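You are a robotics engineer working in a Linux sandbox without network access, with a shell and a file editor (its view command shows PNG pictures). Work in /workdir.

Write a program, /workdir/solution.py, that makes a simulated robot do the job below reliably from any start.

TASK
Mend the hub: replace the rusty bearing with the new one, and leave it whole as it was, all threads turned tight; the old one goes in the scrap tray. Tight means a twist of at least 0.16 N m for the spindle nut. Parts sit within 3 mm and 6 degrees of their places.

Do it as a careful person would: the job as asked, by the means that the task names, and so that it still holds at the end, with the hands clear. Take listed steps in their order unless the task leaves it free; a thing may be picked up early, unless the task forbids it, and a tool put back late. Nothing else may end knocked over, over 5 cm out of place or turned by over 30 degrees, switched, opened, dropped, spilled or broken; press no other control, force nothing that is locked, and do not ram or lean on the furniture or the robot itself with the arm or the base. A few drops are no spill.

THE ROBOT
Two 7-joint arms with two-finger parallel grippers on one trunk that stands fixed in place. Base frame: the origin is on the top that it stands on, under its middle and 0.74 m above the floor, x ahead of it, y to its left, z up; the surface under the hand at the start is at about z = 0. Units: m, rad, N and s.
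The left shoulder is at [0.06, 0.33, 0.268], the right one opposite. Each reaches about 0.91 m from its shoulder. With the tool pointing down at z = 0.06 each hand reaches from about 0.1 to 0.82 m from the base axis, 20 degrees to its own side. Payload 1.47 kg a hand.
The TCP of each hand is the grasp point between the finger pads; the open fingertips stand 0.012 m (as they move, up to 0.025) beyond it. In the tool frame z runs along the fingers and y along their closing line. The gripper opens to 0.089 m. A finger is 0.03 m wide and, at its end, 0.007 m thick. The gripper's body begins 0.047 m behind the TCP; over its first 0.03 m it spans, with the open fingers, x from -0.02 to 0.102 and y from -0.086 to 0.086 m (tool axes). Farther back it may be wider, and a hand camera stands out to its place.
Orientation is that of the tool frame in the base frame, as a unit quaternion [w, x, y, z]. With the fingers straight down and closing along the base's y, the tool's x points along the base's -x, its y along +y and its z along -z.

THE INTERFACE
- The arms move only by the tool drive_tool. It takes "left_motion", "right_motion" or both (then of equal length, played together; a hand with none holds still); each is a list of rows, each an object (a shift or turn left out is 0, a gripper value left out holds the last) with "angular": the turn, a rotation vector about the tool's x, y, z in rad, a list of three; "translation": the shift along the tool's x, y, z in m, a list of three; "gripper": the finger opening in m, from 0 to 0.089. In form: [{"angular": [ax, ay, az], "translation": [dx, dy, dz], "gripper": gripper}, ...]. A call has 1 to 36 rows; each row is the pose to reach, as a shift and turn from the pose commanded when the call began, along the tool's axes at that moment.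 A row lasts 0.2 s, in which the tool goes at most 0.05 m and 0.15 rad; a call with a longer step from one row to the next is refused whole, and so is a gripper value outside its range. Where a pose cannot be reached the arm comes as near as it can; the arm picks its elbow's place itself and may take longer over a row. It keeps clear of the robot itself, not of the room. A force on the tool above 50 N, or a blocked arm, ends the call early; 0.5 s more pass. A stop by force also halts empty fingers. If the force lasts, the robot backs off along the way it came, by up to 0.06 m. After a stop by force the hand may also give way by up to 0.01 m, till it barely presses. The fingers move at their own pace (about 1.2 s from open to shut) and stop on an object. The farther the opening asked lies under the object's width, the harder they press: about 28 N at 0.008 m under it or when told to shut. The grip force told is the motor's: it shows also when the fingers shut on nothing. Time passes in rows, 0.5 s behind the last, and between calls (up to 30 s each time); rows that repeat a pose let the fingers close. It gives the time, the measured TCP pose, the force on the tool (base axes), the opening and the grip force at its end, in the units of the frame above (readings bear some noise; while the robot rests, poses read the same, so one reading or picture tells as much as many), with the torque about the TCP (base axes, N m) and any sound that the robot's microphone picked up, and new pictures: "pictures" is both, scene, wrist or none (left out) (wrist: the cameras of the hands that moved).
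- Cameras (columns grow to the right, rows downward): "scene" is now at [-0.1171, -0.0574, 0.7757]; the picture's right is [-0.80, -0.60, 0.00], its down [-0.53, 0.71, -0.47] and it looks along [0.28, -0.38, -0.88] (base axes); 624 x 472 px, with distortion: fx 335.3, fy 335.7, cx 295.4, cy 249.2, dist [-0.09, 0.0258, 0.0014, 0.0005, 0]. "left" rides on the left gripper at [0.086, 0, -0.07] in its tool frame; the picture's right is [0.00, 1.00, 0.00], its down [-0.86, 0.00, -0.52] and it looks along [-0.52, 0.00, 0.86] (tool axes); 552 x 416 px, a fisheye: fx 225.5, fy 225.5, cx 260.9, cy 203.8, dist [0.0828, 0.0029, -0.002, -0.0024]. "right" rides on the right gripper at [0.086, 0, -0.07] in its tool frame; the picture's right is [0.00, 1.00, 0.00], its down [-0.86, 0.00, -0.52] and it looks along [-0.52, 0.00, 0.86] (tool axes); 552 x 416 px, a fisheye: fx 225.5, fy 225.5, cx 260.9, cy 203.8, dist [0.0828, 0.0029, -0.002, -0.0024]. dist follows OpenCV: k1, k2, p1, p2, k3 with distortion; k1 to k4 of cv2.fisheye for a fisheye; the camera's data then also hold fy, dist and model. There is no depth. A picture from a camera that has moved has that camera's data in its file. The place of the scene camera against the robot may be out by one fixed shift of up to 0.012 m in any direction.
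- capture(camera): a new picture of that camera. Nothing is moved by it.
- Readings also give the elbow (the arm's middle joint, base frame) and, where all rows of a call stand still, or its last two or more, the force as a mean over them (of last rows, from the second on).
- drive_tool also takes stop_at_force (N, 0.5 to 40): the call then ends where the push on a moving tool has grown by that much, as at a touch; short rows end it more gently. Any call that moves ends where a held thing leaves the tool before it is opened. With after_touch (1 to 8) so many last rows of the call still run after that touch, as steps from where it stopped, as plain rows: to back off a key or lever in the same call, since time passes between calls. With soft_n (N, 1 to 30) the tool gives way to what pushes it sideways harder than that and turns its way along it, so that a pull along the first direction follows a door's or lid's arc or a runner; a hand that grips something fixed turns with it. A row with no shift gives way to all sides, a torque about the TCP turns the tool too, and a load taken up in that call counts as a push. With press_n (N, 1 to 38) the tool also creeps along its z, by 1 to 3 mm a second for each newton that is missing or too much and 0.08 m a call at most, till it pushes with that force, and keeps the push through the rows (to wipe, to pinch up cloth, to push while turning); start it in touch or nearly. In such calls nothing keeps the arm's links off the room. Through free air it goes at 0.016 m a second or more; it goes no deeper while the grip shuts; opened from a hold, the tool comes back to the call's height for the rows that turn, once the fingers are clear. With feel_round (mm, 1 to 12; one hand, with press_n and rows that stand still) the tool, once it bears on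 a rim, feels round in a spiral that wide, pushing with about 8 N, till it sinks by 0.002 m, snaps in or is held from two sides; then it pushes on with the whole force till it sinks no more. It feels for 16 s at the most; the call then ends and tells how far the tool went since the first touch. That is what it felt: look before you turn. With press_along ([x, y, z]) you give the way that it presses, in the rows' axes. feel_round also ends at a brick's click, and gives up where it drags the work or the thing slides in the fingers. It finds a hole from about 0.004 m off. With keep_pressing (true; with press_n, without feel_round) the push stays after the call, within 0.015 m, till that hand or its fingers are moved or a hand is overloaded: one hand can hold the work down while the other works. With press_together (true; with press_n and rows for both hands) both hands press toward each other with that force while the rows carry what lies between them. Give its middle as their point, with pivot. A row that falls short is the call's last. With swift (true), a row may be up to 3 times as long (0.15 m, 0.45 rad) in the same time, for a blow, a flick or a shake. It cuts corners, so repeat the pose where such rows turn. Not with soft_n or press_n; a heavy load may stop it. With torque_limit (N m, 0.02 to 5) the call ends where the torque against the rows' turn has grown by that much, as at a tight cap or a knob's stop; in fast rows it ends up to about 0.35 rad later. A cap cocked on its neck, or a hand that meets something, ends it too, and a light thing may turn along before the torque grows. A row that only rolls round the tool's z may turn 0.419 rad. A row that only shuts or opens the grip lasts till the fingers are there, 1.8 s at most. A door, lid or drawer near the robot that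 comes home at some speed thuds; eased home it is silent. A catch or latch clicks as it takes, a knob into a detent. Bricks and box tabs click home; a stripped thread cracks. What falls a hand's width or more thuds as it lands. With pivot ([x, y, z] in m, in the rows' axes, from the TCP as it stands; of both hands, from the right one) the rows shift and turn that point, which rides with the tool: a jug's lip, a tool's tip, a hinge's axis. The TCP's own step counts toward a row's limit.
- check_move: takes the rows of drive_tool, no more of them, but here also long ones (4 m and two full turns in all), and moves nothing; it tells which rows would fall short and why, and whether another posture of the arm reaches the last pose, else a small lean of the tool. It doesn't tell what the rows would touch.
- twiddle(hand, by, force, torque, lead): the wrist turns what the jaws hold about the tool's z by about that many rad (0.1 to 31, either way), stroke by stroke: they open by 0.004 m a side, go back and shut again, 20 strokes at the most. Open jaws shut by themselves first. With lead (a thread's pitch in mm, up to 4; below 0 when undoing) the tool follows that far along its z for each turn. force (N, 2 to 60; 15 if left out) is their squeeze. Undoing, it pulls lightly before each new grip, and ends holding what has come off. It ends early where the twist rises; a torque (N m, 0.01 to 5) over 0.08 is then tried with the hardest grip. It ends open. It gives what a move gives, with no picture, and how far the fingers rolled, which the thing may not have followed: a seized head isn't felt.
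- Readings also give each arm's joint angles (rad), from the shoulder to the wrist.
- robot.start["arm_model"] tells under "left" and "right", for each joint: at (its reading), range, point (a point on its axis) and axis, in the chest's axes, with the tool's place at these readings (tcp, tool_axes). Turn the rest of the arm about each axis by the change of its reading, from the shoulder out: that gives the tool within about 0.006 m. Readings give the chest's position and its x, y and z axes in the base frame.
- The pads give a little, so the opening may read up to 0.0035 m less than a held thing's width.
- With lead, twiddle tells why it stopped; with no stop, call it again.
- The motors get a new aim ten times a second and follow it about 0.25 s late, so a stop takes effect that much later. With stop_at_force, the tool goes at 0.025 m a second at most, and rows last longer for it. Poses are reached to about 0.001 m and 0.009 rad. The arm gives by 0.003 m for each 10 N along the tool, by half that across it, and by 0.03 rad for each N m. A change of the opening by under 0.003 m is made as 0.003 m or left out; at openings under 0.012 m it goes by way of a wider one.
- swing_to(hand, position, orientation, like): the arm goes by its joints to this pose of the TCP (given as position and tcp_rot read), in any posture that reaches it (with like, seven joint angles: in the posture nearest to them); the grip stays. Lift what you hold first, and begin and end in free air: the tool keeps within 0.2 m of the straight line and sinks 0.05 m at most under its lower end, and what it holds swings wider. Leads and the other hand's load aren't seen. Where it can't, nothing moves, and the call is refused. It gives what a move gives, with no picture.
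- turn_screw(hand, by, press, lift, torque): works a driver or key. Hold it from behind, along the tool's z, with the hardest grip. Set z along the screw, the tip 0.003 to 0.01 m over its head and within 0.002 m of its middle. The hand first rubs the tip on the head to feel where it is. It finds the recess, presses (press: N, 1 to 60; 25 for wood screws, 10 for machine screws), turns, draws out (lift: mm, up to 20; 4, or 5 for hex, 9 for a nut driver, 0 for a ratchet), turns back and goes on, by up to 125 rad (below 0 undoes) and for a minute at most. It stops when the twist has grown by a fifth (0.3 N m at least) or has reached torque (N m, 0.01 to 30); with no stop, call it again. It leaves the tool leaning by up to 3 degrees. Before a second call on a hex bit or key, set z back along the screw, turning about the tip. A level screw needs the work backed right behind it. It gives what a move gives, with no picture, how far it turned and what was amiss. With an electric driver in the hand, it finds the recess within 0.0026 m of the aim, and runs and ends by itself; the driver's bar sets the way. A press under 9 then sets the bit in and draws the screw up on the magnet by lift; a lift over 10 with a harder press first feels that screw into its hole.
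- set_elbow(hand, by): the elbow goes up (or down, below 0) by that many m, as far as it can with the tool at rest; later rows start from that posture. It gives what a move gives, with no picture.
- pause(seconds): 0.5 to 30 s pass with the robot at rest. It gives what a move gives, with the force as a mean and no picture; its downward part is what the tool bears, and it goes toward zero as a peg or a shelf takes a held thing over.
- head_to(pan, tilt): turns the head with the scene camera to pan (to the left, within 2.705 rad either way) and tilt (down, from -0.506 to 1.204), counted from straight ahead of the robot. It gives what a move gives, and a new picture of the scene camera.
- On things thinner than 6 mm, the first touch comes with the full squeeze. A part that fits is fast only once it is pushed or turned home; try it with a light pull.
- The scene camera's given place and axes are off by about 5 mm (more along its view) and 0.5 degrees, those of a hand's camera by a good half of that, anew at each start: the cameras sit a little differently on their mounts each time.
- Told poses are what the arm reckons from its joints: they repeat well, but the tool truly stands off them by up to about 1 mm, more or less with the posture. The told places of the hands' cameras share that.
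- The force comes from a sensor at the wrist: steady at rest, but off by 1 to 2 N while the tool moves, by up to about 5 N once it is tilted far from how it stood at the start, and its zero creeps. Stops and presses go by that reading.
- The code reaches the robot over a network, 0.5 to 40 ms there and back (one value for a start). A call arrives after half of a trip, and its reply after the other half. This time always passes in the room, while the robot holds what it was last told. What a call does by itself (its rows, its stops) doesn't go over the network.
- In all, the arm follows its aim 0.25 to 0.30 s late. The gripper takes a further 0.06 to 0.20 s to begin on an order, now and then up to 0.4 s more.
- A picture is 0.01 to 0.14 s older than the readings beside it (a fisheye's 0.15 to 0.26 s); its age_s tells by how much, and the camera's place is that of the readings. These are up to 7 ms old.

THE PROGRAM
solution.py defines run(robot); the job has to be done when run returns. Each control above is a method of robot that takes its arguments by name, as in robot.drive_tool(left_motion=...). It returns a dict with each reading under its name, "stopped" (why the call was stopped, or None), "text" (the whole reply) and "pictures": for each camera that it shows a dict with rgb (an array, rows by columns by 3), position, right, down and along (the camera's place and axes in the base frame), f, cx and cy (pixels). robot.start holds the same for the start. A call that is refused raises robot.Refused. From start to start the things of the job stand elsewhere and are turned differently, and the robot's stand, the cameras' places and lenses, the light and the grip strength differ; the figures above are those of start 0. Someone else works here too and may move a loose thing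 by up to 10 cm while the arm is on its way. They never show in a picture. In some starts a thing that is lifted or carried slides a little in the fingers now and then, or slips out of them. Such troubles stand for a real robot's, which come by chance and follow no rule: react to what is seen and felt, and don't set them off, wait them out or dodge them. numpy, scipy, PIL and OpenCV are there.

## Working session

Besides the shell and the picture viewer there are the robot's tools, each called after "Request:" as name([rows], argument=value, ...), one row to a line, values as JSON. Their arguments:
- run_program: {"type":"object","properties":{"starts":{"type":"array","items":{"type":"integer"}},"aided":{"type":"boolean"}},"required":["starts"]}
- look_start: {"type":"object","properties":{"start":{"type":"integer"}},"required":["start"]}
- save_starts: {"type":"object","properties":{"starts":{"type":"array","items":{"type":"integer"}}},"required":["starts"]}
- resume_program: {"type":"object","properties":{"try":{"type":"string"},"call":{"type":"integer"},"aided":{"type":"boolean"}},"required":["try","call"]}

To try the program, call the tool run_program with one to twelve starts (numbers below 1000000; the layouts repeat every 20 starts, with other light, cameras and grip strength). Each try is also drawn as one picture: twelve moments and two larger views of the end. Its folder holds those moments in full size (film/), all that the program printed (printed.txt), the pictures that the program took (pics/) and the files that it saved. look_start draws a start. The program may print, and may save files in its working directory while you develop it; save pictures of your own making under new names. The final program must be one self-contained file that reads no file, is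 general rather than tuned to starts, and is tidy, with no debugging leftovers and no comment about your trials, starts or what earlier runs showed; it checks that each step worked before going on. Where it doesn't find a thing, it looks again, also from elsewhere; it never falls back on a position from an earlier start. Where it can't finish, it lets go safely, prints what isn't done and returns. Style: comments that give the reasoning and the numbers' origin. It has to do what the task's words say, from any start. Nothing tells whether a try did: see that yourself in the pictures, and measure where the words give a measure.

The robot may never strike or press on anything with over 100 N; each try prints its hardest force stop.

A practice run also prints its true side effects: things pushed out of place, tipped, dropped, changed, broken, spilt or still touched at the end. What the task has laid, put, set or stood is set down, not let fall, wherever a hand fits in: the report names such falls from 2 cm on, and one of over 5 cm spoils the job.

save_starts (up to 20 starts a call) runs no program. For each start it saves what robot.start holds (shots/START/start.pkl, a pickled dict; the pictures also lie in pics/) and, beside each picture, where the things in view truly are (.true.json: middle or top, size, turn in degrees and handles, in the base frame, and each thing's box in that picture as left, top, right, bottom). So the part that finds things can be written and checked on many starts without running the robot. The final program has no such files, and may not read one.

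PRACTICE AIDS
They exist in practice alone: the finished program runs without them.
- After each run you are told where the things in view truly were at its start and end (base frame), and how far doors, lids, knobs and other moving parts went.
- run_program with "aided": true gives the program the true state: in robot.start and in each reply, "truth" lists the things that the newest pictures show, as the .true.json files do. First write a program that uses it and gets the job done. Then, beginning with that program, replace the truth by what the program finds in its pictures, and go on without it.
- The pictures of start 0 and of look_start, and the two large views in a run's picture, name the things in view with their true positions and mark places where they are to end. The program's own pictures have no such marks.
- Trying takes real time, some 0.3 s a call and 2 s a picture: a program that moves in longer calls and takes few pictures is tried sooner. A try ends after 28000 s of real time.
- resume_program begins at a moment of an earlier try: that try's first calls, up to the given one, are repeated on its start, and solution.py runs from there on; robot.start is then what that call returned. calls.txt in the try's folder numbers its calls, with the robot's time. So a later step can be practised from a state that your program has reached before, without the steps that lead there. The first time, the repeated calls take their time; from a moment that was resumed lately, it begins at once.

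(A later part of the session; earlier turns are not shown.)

```bash
cd /workdir && ls -la . src dev runs && cat src/a_model.py
```

```text
.:
total 44
drwxr-xr-x  8 agent agent 4096 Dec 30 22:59 .
drwxr-xr-x 22 root  root  4096 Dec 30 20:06 ..
drwxr-xr-x  2 agent agent 4096 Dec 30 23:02 dev
drwxr-xr-x  2 agent agent 4096 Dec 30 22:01 pics
drwxr-xr-x 20 agent agent 4096 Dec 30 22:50 runs
drwxr-xr-x 22 agent agent 4096 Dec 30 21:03 shots
-rw-r--r--  1 agent agent 6177 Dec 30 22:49 solution.py
drwxr-xr-x  2 agent agent 4096 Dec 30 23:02 src
drwxr-xr-x  3 agent agent 4096 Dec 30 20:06 start0
-rw-r--r--  1 agent agent  521 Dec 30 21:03 tab.py

dev:
total 120
drwxr-xr-x 2 agent agent 4096 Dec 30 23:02 .
drwxr-xr-x 8 agent agent 4096 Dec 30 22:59 ..
-rw-r--r-- 1 agent agent 3142 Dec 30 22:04 base.py
-rw-r--r-- 1 agent agent 1292 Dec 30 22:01 cam.py
-rw-r--r-- 1 agent agent  762 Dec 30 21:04 e1.py
-rw-r--r-- 1 agent agent 1800 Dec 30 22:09 e10.py
-rw-r--r-- 1 agent agent 1481 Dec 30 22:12 e11.py
-rw-r--r-- 1 agent agent  678 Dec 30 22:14 e12.py
-rw-r--r-- 1 agent agent 1990 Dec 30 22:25 e13.py
-rw-r--r-- 1 agent agent 2226 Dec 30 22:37 e14.py
-rw-r--r-- 1 agent agent 1261 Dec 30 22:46 e15.py
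-rw-r--r-- 1 agent agent 1843 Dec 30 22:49 e16.py
-rw-r--r-- 1 agent agent  874 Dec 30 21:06 e2.py
-rw-r--r-- 1 agent agent 1555 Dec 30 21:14 e3.py
-rw-r--r-- 1 agent agent 1378 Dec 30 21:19 e4.py
-rw-r--r-- 1 agent agent 1367 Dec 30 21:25 e5.py
-rw-r--r-- 1 agent agent 1751 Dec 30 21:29 e6.py
-rw-r--r-- 1 agent agent 1126 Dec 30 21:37 e7.py
-rw-r--r-- 1 agent agent 1485 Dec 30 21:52 e8.py
-rw-r--r-- 1 agent agent 1947 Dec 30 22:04 e9.py
-rw-r--r-- 1 agent agent  601 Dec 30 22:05 fitik.py
-rw-r--r-- 1 agent agent  393 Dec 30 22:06 geo1.py
-rw-r--r-- 1 agent agent  842 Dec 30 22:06 geo2.py
-rw-r--r-- 1 agent agent 1511 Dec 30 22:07 geo3.py
-rw-r--r-- 1 agent agent 1338 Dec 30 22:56 geo4.py
-rw-r--r-- 1 agent agent 1192 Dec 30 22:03 kin.py
-rw-r--r-- 1 agent agent  537 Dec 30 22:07 links.py
-rw-r--r-- 1 agent agent  814 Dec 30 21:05 mont.py
-rw-r--r-- 1 agent agent 1267 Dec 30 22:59 t1.py
-rw-r--r-- 1 agent agent  225 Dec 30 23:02 truthworld.py

runs:
total 80
drwxr-xr-x 20 agent agent 4096 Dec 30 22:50 .
drwxr-xr-x  8 agent agent 4096 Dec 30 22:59 ..
drwxr-xr-x  4 agent agent 4096 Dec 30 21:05 002_start0
drwxr-xr-x  4 agent agent 4096 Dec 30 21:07 003_start0
drwxr-xr-x  4 agent agent 4096 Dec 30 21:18 004_start0
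drwxr-xr-x  4 agent agent 4096 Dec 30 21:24 005_start0
drwxr-xr-x  4 agent agent 4096 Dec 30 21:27 006_start0
drwxr-xr-x  4 agent agent 4096 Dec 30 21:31 007_start0
drwxr-xr-x  4 agent agent 4096 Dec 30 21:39 008_start0
drwxr-xr-x  4 agent agent 4096 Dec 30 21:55 009_start0
drwxr-xr-x  4 agent agent 4096 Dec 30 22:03 010_start0
drwxr-xr-x  4 agent agent 4096 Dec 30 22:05 011_start0
drwxr-xr-x  4 agent agent 4096 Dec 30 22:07 012_start17
drwxr-xr-x  4 agent agent 4096 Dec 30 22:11 013_start0
drwxr-xr-x  4 agent agent 4096 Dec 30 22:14 014_start0
drwxr-xr-x  4 agent agent 4096 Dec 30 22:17 015_start0
drwxr-xr-x  4 agent agent 4096 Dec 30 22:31 016_start0
drwxr-xr-x  4 agent agent 4096 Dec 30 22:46 017_start0
drwxr-xr-x  4 agent agent 4096 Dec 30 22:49 018_start0
drwxr-xr-x  4 agent agent 4096 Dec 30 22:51 019_start0

src:
total 44
drwxr-xr-x 2 agent agent  4096 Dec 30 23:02 .
drwxr-xr-x 8 agent agent  4096 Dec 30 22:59 ..
-rw-r--r-- 1 agent agent 12495 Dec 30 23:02 a_model.py
-rw-r--r-- 1 agent agent 18852 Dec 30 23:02 b_motion.py
"""Mend the trailer hub.

The hub is stripped from the top (cap, retainer, nut, washer, outer bearing, hub body, spacer),
each part is set down on a free piece of the bench, the rusty bearing goes into the scrap tray,
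the new one onto the spindle, and all parts go back in the leaflet's order.

Units are m, rad and N. A hand pose is [x, y, z, heading, lean]: the place of the TCP, the
direction of the hand's camera side, and how far the hand leans from upright toward that side.
"""
from dataclasses import dataclass

import cv2
import numpy as np
from scipy.spatial.transform import Rotation

UP = np.array([0.0, 0.0, 1.0])


class Trouble(Exception):
    """A step did not work. Its caller may try again or in another way."""


# ---------------------------------------------------------------------------------------------
# The things of the job. Sizes are measured on the parts; all heights are above a part's foot.
# ---------------------------------------------------------------------------------------------

@dataclass(frozen=True)
class Part:
    name: str
    radius: float   # at its widest
    height: float
    width: float    # what the jaws close on
    tips: float     # height of the fingertips in an upright grip
    seat: float     # height of its foot above the bench when it is fitted


CAP = Part('grease cap', 0.028, 0.056, 0.056, 0.008, 0.074)
RETAINER = Part('nut retainer', 0.0215, 0.013, 0.043, 0.001, 0.104)
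NUT = Part('spindle nut', 0.0185, 0.014, 0.032, 0.003, 0.101)
WASHER = Part('washer', 0.023, 0.005, 0.046, 0.0005, 0.096)
OUTER = Part('outer bearing', 0.0215, 0.022, 0.043, 0.0135, 0.074)
BODY = Part('hub body', 0.064, 0.066, 0.056, 0.040, 0.020)
SPACER = Part('spacer', 0.019, 0.029, 0.038, 0.012, 0.044)
RUSTY = Part('rusty bearing', 0.0265, 0.020, 0.053, 0.0005, 0.024)
NEW = Part('new bearing', 0.0265, 0.020, 0.053, 0.0005, 0.024)
STACK = (CAP, RETAINER, NUT, WASHER, OUTER, BODY, SPACER)   # from the top down

SPINDLE_TOP = 0.1125
PLATE_HALF, PLATE_TOP = 0.062, 0.016            # the red plate, with its bolt heads
TRAY_HALF, TRAY_TOP, TRAY_FLOOR = 0.065, 0.030, 0.004
# The leaflet is an A3 sheet that leans back on a prop.
LEAFLET_HALF, LEAFLET_DEPTH, LEAFLET_LEAN, LEAFLET_TOP = 0.21, 0.193, 0.134, 0.265


# ---------------------------------------------------------------------------------------------
# Geometry
# ---------------------------------------------------------------------------------------------

def wrap(angle, period=2 * np.pi):
    return (angle + period / 2) % period - period / 2


def unit(angle):
    return np.stack([np.cos(angle), np.sin(angle)], -1)


def bearing_of(vector):
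    return np.arctan2(vector[..., 1], vector[..., 0])


def norm(vector):
    return np.sqrt((np.asarray(vector) ** 2).sum(-1))


def turned(xy, angle):
    c, s = np.cos(angle), np.sin(angle)
    return np.stack([c * xy[..., 0] - s * xy[..., 1], s * xy[..., 0] + c * xy[..., 1]], -1)


def ring(radius, z, count):
    xy = radius * unit(np.arange(count) * 2 * np.pi / count)
    return np.c_[xy, np.full(count, z)]


def hand_axes(heading, lean=0.0):
    """The tool's axes (as columns) for a heading and a lean; takes arrays too."""
    heading, lean = np.broadcast_arrays(heading, lean)
    c, s, cl, sl = np.cos(heading), np.sin(heading), np.cos(lean), np.sin(lean)
    return np.stack([np.stack([c * cl, s, -c * sl], -1), np.stack([s * cl, -c, -s * sl], -1),
                     np.stack([-sl, 0 * sl, -cl], -1)], -2)


def rotvec(matrix):
    return Rotation.from_matrix(matrix).as_rotvec()


def rotation(vector):
    return Rotation.from_rotvec(vector).as_matrix()


def tip_reach(opening):
    """How far the fingertips stand beyond the TCP: they swing on a 55 mm parallel linkage."""
    return 0.0124 + np.sqrt(0.055 ** 2 - (0.0355 - (0.089 - opening) / 2) ** 2) - 0.042


@dataclass(frozen=True)
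class Grip:
    """How a part sits in the hand."""
    part: Part
    lean: float
    foot: tuple     # the middle of its foot, in tool axes
    opening: float  # of the jaws on the way in and out

    def pose(self, xy, foot_z, heading):
        """The hand pose(s) that put the part's foot at xy and foot_z."""
        heading = np.asarray(heading, float)
        xy = np.broadcast_to(xy, heading.shape + (2,))
        foot = np.concatenate([xy, np.full(heading.shape + (1,), foot_z)], -1)
        tcp = foot - hand_axes(heading, self.lean) @ self.foot
        return np.concatenate([tcp, heading[..., None], np.full_like(heading, self.lean)[..., None]], -1)

    def spheres(self):
        """The held part as [x, y, z, radius] spheres in tool axes: its lower rim."""
        size = 0.012 if self.part is BODY else 0.006
        rim = ring(self.part.radius - size / 2, size, 12 if self.part is BODY else 8)
        return np.c_[rim @ hand_axes(0.0, self.lean) + self.foot, np.full(len(rim), size)]


def upright_grip(part):
    opening = 2 * NUT.radius + 0.012 if part is NUT else part.width + 0.014
    return Grip(part, 0.0, (0.0, 0.0, tip_reach(part.width) + part.tips), opening)


# The inner bearing sits 9 cm under the spindle's end, deeper than the palm (7 cm) lets an upright
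# hand go. Leaning toward the camera side lets the spindle pass the palm's thin side. The bearing
# is a cone that can be held only by the 3.5 mm rib at its foot, so on the bench only the lower
# corners of the leaning fingers (15 mm from their middle) get at it.
RUSTY_GRIP = Grip(RUSTY, 0.62, (0.006, 0.0, 0.0205), 0.068)
NEW_GRIP = Grip(NEW, 0.68, (0.0138, 0.0, tip_reach(0.053) - 0.0005), 0.062)


# ---------------------------------------------------------------------------------------------
# The robot's shape and kinematics
# ---------------------------------------------------------------------------------------------

# Each link as (joints before it, radius, centre line), for the right arm standing straight up.
LINKS = (
    (0, 0.048, [(0, 0, 0.03), (0, 0, 0.155)]),
    (1, 0.048, [(0, 0, 0.19), (0, 0, 0.268), (0, 0.05, 0.268)]),
    (2, 0.048, [(0, 0.09, 0.268), (0, 0.09, 0.35), (0, 0, 0.43), (0, 0, 0.48)]),
    (3, 0.045, [(0.02, 0, 0.52), (0.0525, 0, 0.561), (0.0525, -0.05, 0.561)]),
    (4, 0.045, [(0.0525, -0.09, 0.561), (0, -0.08, 0.62), (-0.025, 0, 0.70), (-0.025, 0, 0.74)]),
    (5, 0.040, [(-0.025, -0.02, 0.78), (-0.025, -0.07, 0.84), (-0.025, -0.07, 0.9035)]),
    (6, 0.042, [(-0.025, -0.03, 0.9035), (-0.025, 0, 0.9035), (-0.101, 0, 0.9035), (-0.101, 0, 0.98)]),
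)
# The trunk: a drum, the plate on it, and the pole that slants back to the head.
TRUNK = np.array([(0, 0, 0.02, 0.055), (-0.14, 0, 0.78, 0.09)]
                 + [(x, 0, 0.082, 0.032) for x in np.linspace(-0.08, 0.055, 6)]
                 + [(-0.16 * t, 0, 0.09 + 0.63 * t, 0.028) for t in np.linspace(0.05, 1, 16)])
# The joint servos' stiffness (N m / rad) and the hand's own give along the tool (m / N),
# fitted to how the TCP sags under a known push.
SERVO_STIFFNESS = np.array([1500.0, 1500, 1000, 1000, 1000, 800, 800])
HAND_GIVE = 0.0003


def hand_spheres(opening):
    """The gripper and its camera as [x, y, z, radius] spheres in tool axes."""
    half, tip = opening / 2, tip_reach(opening)
    finger = [(x, half + 0.0035, tip - 0.0045, 0.0045) for x in (-0.011, 0, 0.011)]
    finger += [(x, half + 0.005, tip - 0.018, 0.008) for x in (-0.008, 0.008)]
    finger += [(0, half + 0.008, tip - 0.034, 0.015), (0, half + 0.025, tip - 0.060, 0.018),
               (0, half / 2 + 0.031, tip / 2 - 0.076, 0.018), (0, 0.028, -0.070, 0.023), (0, 0.018, -0.108, 0.036)]
    middle = [(0, 0, -0.070, 0.023), (0, 0, -0.150, 0.044), (0.088, 0, -0.078, 0.020), (0.060, 0, -0.108, 0.016)]
    return np.array(finger + [(x, -y, z, r) for x, y, z, r in finger] + middle)


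class Chain:
    """One arm's kinematics. All methods take any number of postures at once."""

    def __init__(self, model, chest):
        self.low, self.high = np.array(model['range']).T
        self.axis = np.array(model['axis'])
        self.axis /= norm(self.axis)[:, None]
        self.point = np.array(model['point']) + chest
        self.tcp = np.array(model['tcp']) + chest
        self.tool = Rotation.from_matrix(np.array(model['tool_axes']).T).as_matrix()
        # Restate the model for all joints at zero, where LINKS is measured.
        R, t = self.frames(-np.array(model['at']))
        self.axis = np.einsum('iab,ib->ia', R[:7], self.axis)
        self.point = np.einsum('iab,ib->ia', R[:7], self.point) + t[:7]
        self.tcp, self.tool = R[7] @ self.tcp + t[7], R[7] @ self.tool
        self.base = self.point[0, :2]
        self.side = np.sign(self.axis[0, 2])    # -1 for the left arm, the right one's mirror image
        spheres = []
        for link, radius, line in LINKS:
            line = np.array(line) * [1, self.side, 1]
            points = [line[0]] + [p for a, b in zip(line, line[1:])
                                  for p in np.linspace(a, b, 1 + int(np.ceil(norm(b - a) / 0.045)))[1:]]
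            spheres += [(link, *(p + [*self.base, 0]), radius) for p in points]
        spheres = np.array(spheres)
        self.link_of, self.link_spheres = spheres[:, 0].astype(int), spheres[:, 1:]

    def frames(self, q):
        """The rotation and shift of links 0 to 7."""
        cross = np.cross(np.eye(3), self.axis[:, None])
        angle = q[..., None, None]
        turn = np.eye(3) + np.sin(angle) * cross + (1 - np.cos(angle)) * (cross @ cross)
        shift = self.point - (turn @ self.point[..., None])[..., 0]
        R, t = [np.broadcast_to(np.eye(3), q.shape[:-1] + (3, 3))], [np.zeros(q.shape[:-1] + (3,))]
        for i in range(7):
            t.append(t[-1] + (R[-1] @ shift[..., i, :, None])[..., 0])
            R.append(R[-1] @ turn[..., i, :, :])
        return np.stack(R, -3), np.stack(t, -2)

    def tool_at(self, q):
        """The TCP, the tool's axes and the Jacobian."""
        R, t = self.frames(q)
        tcp = R[..., 7, :, :] @ self.tcp + t[..., 7, :]
        axis = (R[..., :7, :, :] @ self.axis[..., None])[..., 0]
        point = (R[..., :7, :, :] @ self.point[..., None])[..., 0] + t[..., :7, :]
        jacobian = np.concatenate([np.cross(axis, tcp[..., None, :] - point), axis], -1).swapaxes(-1, -2)
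        return tcp, R[..., 7, :, :] @ self.tool, jacobian

    def solve(self, q, pose, steps):
        """Go from q to the pose by least joint motion, as drive_tool does. Gives the posture and the miss."""
        axes = hand_axes(pose[..., 3], pose[..., 4])
        for step in range(steps + 1):
            tcp, now, jacobian = self.tool_at(q)
            turn = 0.5 * np.cross(now.swapaxes(-1, -2), axes.swapaxes(-1, -2)).sum(-2)
            error = np.concatenate([pose[..., :3] - tcp, turn], -1)
            if step == steps:
                return q, norm(error[..., :3]) + 0.1 * norm((now - axes).reshape(*q.shape[:-1], 9))
            across = jacobian.swapaxes(-1, -2)
            change = (across @ np.linalg.solve(jacobian @ across + 1e-4 * np.eye(6), error[..., None]))[..., 0]
            change *= np.minimum(1, 0.5 / (np.abs(change).max(-1, keepdims=True) + 1e-9))
            q = np.clip(q + change, self.low, self.high)

    def posture(self, pose):
        """The plain elbow-up posture for a pose, and the miss. The last joint is at zero when
        the camera faces away from the arm's base."""
        wrist = pose[..., :2] + 0.25 * np.sin(pose[..., 4:]) * unit(pose[..., 3]) - self.base
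        seed = np.broadcast_to([0.0, 0.3, 0, 2.0, 0, 0.85, 0], pose.shape[:-1] + (7,)).copy()
        seed[..., 0] = self.side * bearing_of(wrist)
        seed[..., 6] = self.side * wrap(bearing_of(wrist) - pose[..., 3])
        return self.solve(seed, pose, 9)

    def spheres(self, q, hand):
        """The links' spheres and then the hand's, placed for q: centres and radii."""
        R, t = self.frames(q)
        local = np.r_[self.link_spheres[:, :3], hand[:, :3] @ self.tool.T + self.tcp]
        link = np.r_[self.link_of, np.full(len(hand), 7)]
        centres = [(R[..., i, :, :] @ local[link == i].T).swapaxes(-1, -2) + t[..., i, None, :] for i in range(8)]
        return np.concatenate(centres, -2), np.r_[self.link_spheres[:, 3], hand[:, 3]]

    def give(self, q):
        """How the tool shifts and turns for each newton that pushes it up."""
        _, axes, jacobian = self.tool_at(q)
        give = (jacobian / SERVO_STIFFNESS) @ jacobian[2]
        give[:3] += HAND_GIVE * (UP + axes[:, 2] * axes[2, 2]) / 2     # half as much across the tool
        return give
```

```bash
cd /workdir && cat src/b_motion.py
```

```text
# ---------------------------------------------------------------------------------------------
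# What is known of the bench
# ---------------------------------------------------------------------------------------------

# Gaps that the arms keep: about twice the error of what is known of each obstacle.
GAP_PART, GAP_LEAFLET, GAP_ROBOT = 0.004, 0.014, 0.010
GAP_JOINT = 0.2     # nearer to a joint's limit the arm swings its elbow about
AMPLE = 0.02        # more room than this beyond those gaps makes a move no better


def beyond(first, second):
    """Distance from a solid, given the signed distances from two square sets of its faces."""
    return np.hypot(np.maximum(first, 0), np.maximum(second, 0)) + np.minimum(np.maximum(first, second), 0)


def sphere_gap(centres, radii, others):
    """The least gap between each posture's spheres and some fixed spheres."""
    square = (centres ** 2).sum(-1)[..., None] - 2 * centres @ others[:, :3].T + (others[:, :3] ** 2).sum(-1)
    return ((np.sqrt(np.maximum(square, 0)) - others[:, 3]).min(-1) - radii).min(-1)


class Bench:
    def __init__(self):
        self.normals = self.edges = None    # the bench top is where normals @ xy < edges
        self.fence = None                   # how far the arms may go along each normal
        self.hub = None                     # xy of the spindle
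        self.tray = self.leaflet = None     # x, y and turn; the leaflet's is of its front edge
        self.fitted = [RUSTY, *reversed(STACK)]
        self.loose = {}                     # part: xy

    def posts(self, skip):
        """The round things as upright cylinders [x, y, radius, top]."""
        posts = [(*xy, p.radius, p.height + TRAY_FLOOR) for p, xy in self.loose.items() if p not in skip]
        if self.hub is not None and 'hub' not in skip:
            posts += [(*self.hub, PLATE_HALF * 2 ** 0.5, PLATE_TOP), (*self.hub, 0.016, SPINDLE_TOP)]
            posts += [(*self.hub, p.radius, p.seat + p.height) for p in self.fitted]
        return posts

    def tray_gap(self, points):
        out = np.abs(turned(points[..., :2] - self.tray[:2], -self.tray[2])).max(-1)
        return beyond(np.abs(out - (TRAY_HALF - 0.0035)) - 0.0035, points[..., 2] - TRAY_TOP)

    def leaflet_gap(self, points):
        back, along = np.moveaxis(turned(points[..., :2] - self.leaflet[:2], -self.leaflet[2]), -1, 0)
        z, prop = points[..., 2], LEAFLET_DEPTH - LEAFLET_LEAN
        sheet = (z * LEAFLET_LEAN - back * LEAFLET_TOP) / np.hypot(LEAFLET_LEAN, LEAFLET_TOP)
        rear = (z * prop + (back - LEAFLET_DEPTH) * LEAFLET_TOP) / np.hypot(prop, LEAFLET_TOP)
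        return beyond(np.abs(along) - LEAFLET_HALF, np.maximum(np.maximum(sheet, rear), z - LEAFLET_TOP))

    def room(self, centres, radii, base, skip=()):
        """How much room spheres of the arm at base have beyond the gaps to be kept."""
        xy, z = centres[..., :2], centres[..., 2]
        gap = (self.fence - xy @ self.normals.T).min(-1)
        for x, y, radius, top in self.posts(skip):
            gap = np.minimum(gap, beyond(norm(xy - (x, y)) - radius, z - top) - GAP_PART)
        if self.tray is not None:
            gap = np.minimum(gap, self.tray_gap(centres) - GAP_PART)
        if self.leaflet is not None:
            gap = np.minimum(gap, self.leaflet_gap(centres) - GAP_LEAFLET)
        else:   # till it is found, it may be anywhere but right at the arm's foot
            gap = np.minimum(gap, beyond(0.19 - norm(xy - base), z - LEAFLET_TOP) - GAP_PART)
        # The bench itself is only a limit: fingers do touch it.
        gap = np.where(z - radii < -0.004, -1.0, gap - radii)
        return gap.min(-1)


# ---------------------------------------------------------------------------------------------
# Moving an arm
# ---------------------------------------------------------------------------------------------

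ROW_SHIFT, ROW_TURN, CALL_ROWS = 0.04, 0.14, 36     # a little under drive_tool's limits
HEADINGS = np.arange(24) * np.pi / 12


class Dropped(Trouble):
    """The held part has left the hand."""


class Arm:
    def __init__(self, robot, name, bench):
        self.robot, self.name, self.bench = robot, name, bench
        self.chain = Chain(robot.start['arm_model'][name], np.array(robot.start['chest position']))
        self.other = None       # the other arm
        self.grip = None        # what the hand holds
        self.read(robot.start)
        self.aim = self.tcp, self.axes      # the commanded pose, which rows count from

    # ----- readings -----

    def read(self, reply):
        def value(key):
            return np.array(reply[f'{self.name}_{key}'])
        self.tcp, self.q = value('position'), value('joint angles')
        self.axes = Rotation.from_quat(np.roll(value('tcp_rot'), -1)).as_matrix()
        self.force, self.torque, self.width = value('force'), value('torque'), float(value('grip_width'))
        self.heard = ' '.join(line for line in reply['text'].splitlines() if line.startswith('heard'))

    @property
    def pose(self):
        return np.array([*self.tcp, bearing_of(self.axes[:, 1]) + np.pi / 2, np.arcsin(-self.axes[2, 0])])

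    def body(self, q=None):
        """The whole arm as [x, y, z, radius] spheres."""
        centres, radii = self.chain.spheres(self.q if q is None else q, hand_spheres(self.width))
        return np.c_[centres, radii]

    # ----- planning -----

    def room(self, q, opening=None, grip=None, skip=(), other_q=None):
        """The room that postures leave, up to AMPLE. Below zero they must not be taken."""
        hand = hand_spheres(self.width if opening is None else opening)
        centres, radii = self.chain.spheres(q, hand if grip is None else np.r_[hand, grip.spheres()])
        link = np.r_[self.chain.link_of, np.full(len(radii) - len(self.chain.link_of), 7)]
        moving, inner, outer = link >= 2, link <= 2, link >= 5
        room = self.bench.room(centres[..., moving, :], radii[moving], self.chain.base, skip)
        robot = sphere_gap(centres[..., moving, :], radii[moving], np.r_[TRUNK, self.other.body(other_q)])
        own = norm(centres[..., outer, None, :] - centres[..., None, inner, :]) - radii[outer, None] - radii[inner]
        joints = np.minimum(q - self.chain.low, self.chain.high - q).min(-1) - GAP_JOINT
        return np.minimum.reduce([room, robot - GAP_ROBOT, own.min((-1, -2)) - GAP_ROBOT, joints * 0.06,
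                                  np.full_like(room, AMPLE)])

    def rate(self, poses, rise, **how):
        """The room for the hand at each pose and straight above it up to rise, in the plain posture."""
        column = poses[..., None, :] + np.linspace(0, rise, 2 + int(rise / 0.06))[:, None] * [0, 0, 1, 0, 0]
        q, miss = self.chain.posture(column)
        return np.where(miss < 0.0005, self.room(q, **how), -1.0).min(-1)

    def best(self, poses, rise, count=3, **how):
        """The roomiest few of some poses; of equal ones those that turn the hand least."""
        room = self.rate(poses, rise, **how)
        order = np.argsort(0.001 * np.abs(wrap(poses[:, 3] - self.pose[3])) - room)[:count]
        if room[order[0]] < 0:
            raise Trouble(f'the {self.name} hand has no room at {poses[0, :2].round(3)}')
        return poses[order[room[order] >= max(0, room[order[0]] - 0.006)]]

    def routes(self, goals, height):
        """Ways to each goal: up to a height, across (straight or in a bow) and down."""
        start, goals = self.pose, goals.copy()
        # Turn the way that keeps the last joint from its limit.
        swept = wrap(bearing_of(goals[:, :2] - self.chain.base) - bearing_of(start[:2] - self.chain.base))
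        rolled = self.chain.side * (self.q[6] - self.chain.posture(goals)[0][:, 6])
        goals[:, 3] += 2 * np.pi * np.round((start[3] + swept + rolled - goals[:, 3]) / (2 * np.pi))
        far = np.abs(goals - start).max(0)
        along = np.linspace(0, 1, 3 + int(max(np.hypot(*far[:2]) / 0.018, far[3:].max() / 0.12)))[:, None]
        routes, index = [], []
        for bow in (0, 0.2, -0.2, 0.45, -0.45) if np.hypot(*far[:2]) > 0.08 else (0,):
            for i, goal in enumerate(goals):
                across = start + along * (goal - start)
                across[:, :2] += bow * np.sin(np.pi * along) * turned(goal[:2] - start[:2], np.pi / 2)
                across[:, 2] = max(height, goal[2])
                routes.append(np.r_[np.linspace(start, across[0], 5)[:-1], across, np.linspace(across[-1], goal, 5)[1:]])
                index.append(i)
        return np.array(routes), np.array(index)

    def follow(self, routes):
        """The postures that the arm will take along routes from where it is, and whether it can follow."""
        q, postures, follows = np.tile(self.q, (len(routes), 1)), [], True
        for step in routes.swapaxes(0, 1):
            before, (q, miss) = q, self.chain.solve(q, step, 3)
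            follows &= (miss < 0.001) & (np.abs(q - before).max(-1) < 0.6)
            postures.append(q)
        return np.stack(postures, 1), follows

    def plan(self, goals, then, opening, skip):
        """The lowest roomy route to one of the goals after which the hand can go on by the steps 'then'."""
        wide = self.width if self.grip or opening is None else max(self.width, opening)
        best = (min(0.0, float(self.room(self.q, wide, self.grip))) - 0.002, None, None)
        low = goals[:, 2].min()
        for height in [low] + [z for z in (0.10, 0.14, 0.19, 0.25, 0.33, 0.42) if z > low + 0.015]:
            routes, index = self.routes(goals, height)
            steps = routes.shape[1]
            q, follows = self.follow(np.concatenate([routes, routes[:, -1:] + then], 1))
            room = np.minimum(self.room(q[:, 2:steps], wide, self.grip).min(1),
                              self.room(q[:, steps:], opening, self.grip, skip).min(1))
            score = np.where(follows, room, -1) - 1e-4 * np.arange(len(routes))
            i = score.argmax()
            if score[i] > best[0] + (0 if best[1] is None else 0.003):
                best = score[i], routes[i], index[i]
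            if best[0] > 0.5 * AMPLE:
                break
        return best[1:]

    # ----- driving -----

    def drive(self, poses, **options):
        """Play one row for each (tcp, axes) or (tcp, axes, opening). True if a touch or a twist ended it."""
        for first in range(0, len(poses), CALL_ROWS):
            chunk, (origin, frame) = poses[first:first + CALL_ROWS], self.aim
            rows = [dict(translation=((pose[0] - origin) @ frame).tolist(), angular=rotvec(frame.T @ pose[1]).tolist(),
                         **({'gripper': float(pose[2])} if len(pose) > 2 else {})) for pose in chunk]
            reply = self.robot.drive_tool(**{f'{self.name}_motion': rows}, **options)
            self.read(reply)
            stopped, short = reply['stopped'] or '', 'out of reach' in reply['text']
            self.aim = (self.tcp, self.axes) if stopped or short else chunk[-1][:2]
            if self.grip and ('left the tool' in stopped or self.width < self.grip.part.width - 0.007):
                part, self.grip = self.grip.part, None
                raise Dropped(f'the {part.name} slipped from the fingers')
            if short:
                raise Trouble(f'the {self.name} arm fell short of its aim')
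            if 'asked' in stopped:
                return True
            if stopped and 'left the tool' not in stopped:
                raise Trouble(f'the {self.name} arm was {stopped}')
        return False

    def line(self, pose, step=ROW_SHIFT, turn=ROW_TURN, hold=0, **options):
        """Go straight to a pose."""
        (origin, frame), goal = self.aim, hand_axes(pose[3], pose[4])
        vector = rotvec(frame.T @ goal)
        count = max(1, int(np.ceil(max(norm(pose[:3] - origin) / step, norm(vector) / turn))))
        poses = [(origin + (pose[:3] - origin) * k / count, frame @ rotation(vector * k / count)) for k in range(1, count + 1)]
        return self.drive(poses + poses[-1:] * hold, **options)

    def jaws(self, opening):
        self.drive([(*self.aim, opening)])

    def settle(self, pose):
        """Go to a pose in free air, and take out what the readings show to be left of the way."""
        self.line(pose, hold=1)
        for _ in range(2):
            goal = pose[:3], hand_axes(pose[3], pose[4])
            shift, turn = goal[0] - self.tcp, goal[1] @ self.axes.T
            if norm(shift[:2]) < 0.0005 and abs(shift[2]) < 0.001 and norm(rotvec(turn)) < 0.005:
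                break
            self.drive([(self.aim[0] + shift, turn @ self.aim[1])] * 2)
            self.aim = goal

    def travel(self, goals, depth=0.0, opening=None, skip=(), then=None):
        """Go clear of everything to one of the goals, from which the hand must be able to sink by depth
        with that opening (or to go on by the steps 'then'). Gives the goal that it went to."""
        if then is None:
            then = np.linspace(0, depth, 2 + int(depth / 0.03))[:, None] * [0, 0, -1, 0, 0]
        if not self.grip and np.abs(self.q - self.chain.posture(self.pose)[0]).max() > 0.45:
            self.straighten(goals[0])
        route, index = self.plan(goals, then, opening, skip)
        if route is None:
            self.straighten(goals[0], lift=True)
            route, index = self.plan(goals, then, opening, skip)
        if route is None:
            raise Trouble(f'the {self.name} hand finds no clear way to {goals[0, :3].round(3)}')
        # Equal rows along each leg, and one more at its end so that the corner is not cut.
        poses, pace = [], 0.7 if self.grip else 1.0
        for leg in route[:5], route[4:-4], route[-5:]:
            steps = np.diff(leg, axis=0)
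            time = np.r_[0, np.cumsum(np.maximum(norm(steps[:, :3]) / ROW_SHIFT, norm(steps[:, 3:]) / ROW_TURN))] / pace
            if time[-1] > 0.05:
                at = np.r_[np.linspace(0, time[-1], 1 + int(np.ceil(time[-1])))[1:], time[-1]]
                poses += list(np.stack([np.interp(at, time, column) for column in leg.T], -1))
        jaws = () if opening is None or self.grip else (opening,)
        self.drive([(p[:3], hand_axes(p[3], p[4]), *jaws) for p in poses or route[-1:]])
        return goals[index]

    def swing_room(self, goals):
        """The room on the way by the joints to each of some postures."""
        return self.room(np.linspace(self.q, goals, 25, axis=1)[:, 1:], grip=self.grip).min(1)

    def swing(self, goal):
        """Go by the joints, in pieces short enough for the tool to stay near a straight line."""
        pieces = 1 + int(abs(goal[0] + goal[2] - self.q[0] - self.q[2]) / 1.5)
        for q in np.linspace(self.q, goal, pieces + 1)[1:]:
            tcp, axes, _ = self.chain.tool_at(q)
            quaternion = np.roll(Rotation.from_matrix(axes).as_quat(), 1)
            try:
                reply = self.robot.swing_to(hand=self.name, position=tcp.tolist(), orientation=quaternion.tolist(),
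                                            like=q.tolist())
            except self.robot.Refused as refusal:
                raise Trouble(f'the {self.name} arm cannot swing: {refusal}')
            self.read(reply)
            self.aim = (self.tcp, self.axes) if reply['stopped'] else (tcp, axes)
            if reply['stopped']:
                raise Trouble(f'the {self.name} arm was {reply["stopped"]}')

    def straighten(self, toward, lift=False):
        """Bring back the plain posture, which long work lets drift: where the hand is, else high up."""
        here = self.pose
        aim = bearing_of(toward[:2] - self.chain.base)
        high = [[*(self.chain.base + 0.38 * unit(aim + off)), 0.42, aim + off, 0] for off in (0, 0.5, -0.5, 1, -1)]
        raised = [here + [0, 0, up, 0, 0] for up in (0.0, 0.08, 0.16)]
        poses = np.array(high if lift or here[2] > 0.5 else raised + high)
        q, miss = self.chain.posture(poses)
        room = np.where(miss < 0.0005, self.swing_room(q), -1) - 1e-3 * np.arange(len(q))
        if room.max() > -0.002:
            self.swing(q[room.argmax()])

    def rest_postures(self, busy):
        """Folded postures with the hand high up, best first: clear of the places 'busy' (xy) and of the
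        other arm's way to them. The upper arm stands upright, so joints 1 and 3 can turn the bulge of the
        shoulder one way and the forearm another."""
        shoulder, forearm = (a.ravel() for a in np.meshgrid(*[np.linspace(-2.7, 2.7, 19)] * 2))
        q = np.tile([0.0, 0, 0, 0.95, 0, np.pi - 0.95, 0], (len(shoulder), 1))
        q[:, 0], q[:, 2] = shoulder, forearm - shoulder
        q = q[self.room(q) > 0.0]
        centres, radii = self.chain.spheres(q, hand_spheres(self.width))
        way = np.linspace(self.other.chain.base, busy, 6).reshape(-1, 2)
        gap = norm(centres[:, :, None, :2] - way).min(-1) - radii
        cost = np.exp(-gap / 0.07)[:, 6:].sum(1) + 0.01 * np.abs(q - self.q)[:, [0, 2]].sum(1)
        return q[np.argsort(cost)]

    def rest(self, busy):
        """Get out of the other arm's way."""
        if self.tcp[2] < 0.36:
            bearing = bearing_of(self.tcp[:2] - self.chain.base)
            self.travel(np.array([[*(self.chain.base + 0.38 * unit(bearing + off)), 0.42, bearing + off, 0]
                                  for off in (0, 0.4, -0.4)]))
        goals = self.rest_postures(busy)[:40]
        clear = self.swing_room(goals) > -0.002
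        if not clear.any():
            raise Trouble(f'the {self.name} arm finds no place to rest')
        if np.abs(goals[clear.argmax()] - self.q).max() > 0.35:
            self.swing(goals[clear.argmax()])

    # ----- working along the vertical -----

    def touch(self, pose, z, step=0.002, force=2.5):
        """Sink from a pose's place toward the height z. True if something was touched on the way."""
        return self.line(np.r_[pose[:2], z, pose[3:]], step=step, stop_at_force=force)

    def strain(self, pose, way, zero):
        """Push down (way 1) or pull up (way -1) along the vertical of a pose, by 4 N more at each step.
        Yields the force after each step. A loaded arm also sags sideways and tips, which would jam a
        close fit, so that much is asked for the other way."""
        give, z = self.chain.give(self.q), self.aim[0][2]
        while True:
            load = self.force[2] - zero
            ahead = load + 2.5 * way if abs(load) > 1.5 else 0.0
            z -= 4.0 * way * give[2]
            self.drive([(np.r_[pose[:2] - give[:2] * ahead, z],
                         rotation(-give[3:] * ahead) @ hand_axes(pose[3], pose[4]))] * 2)
            yield way * (self.force[2] - zero)

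    def ease(self, pose):
        """Take the load off after strain(), staying at the height reached."""
        self.line(np.r_[pose[:2], self.tcp[2], pose[3:]], step=0.01)
```

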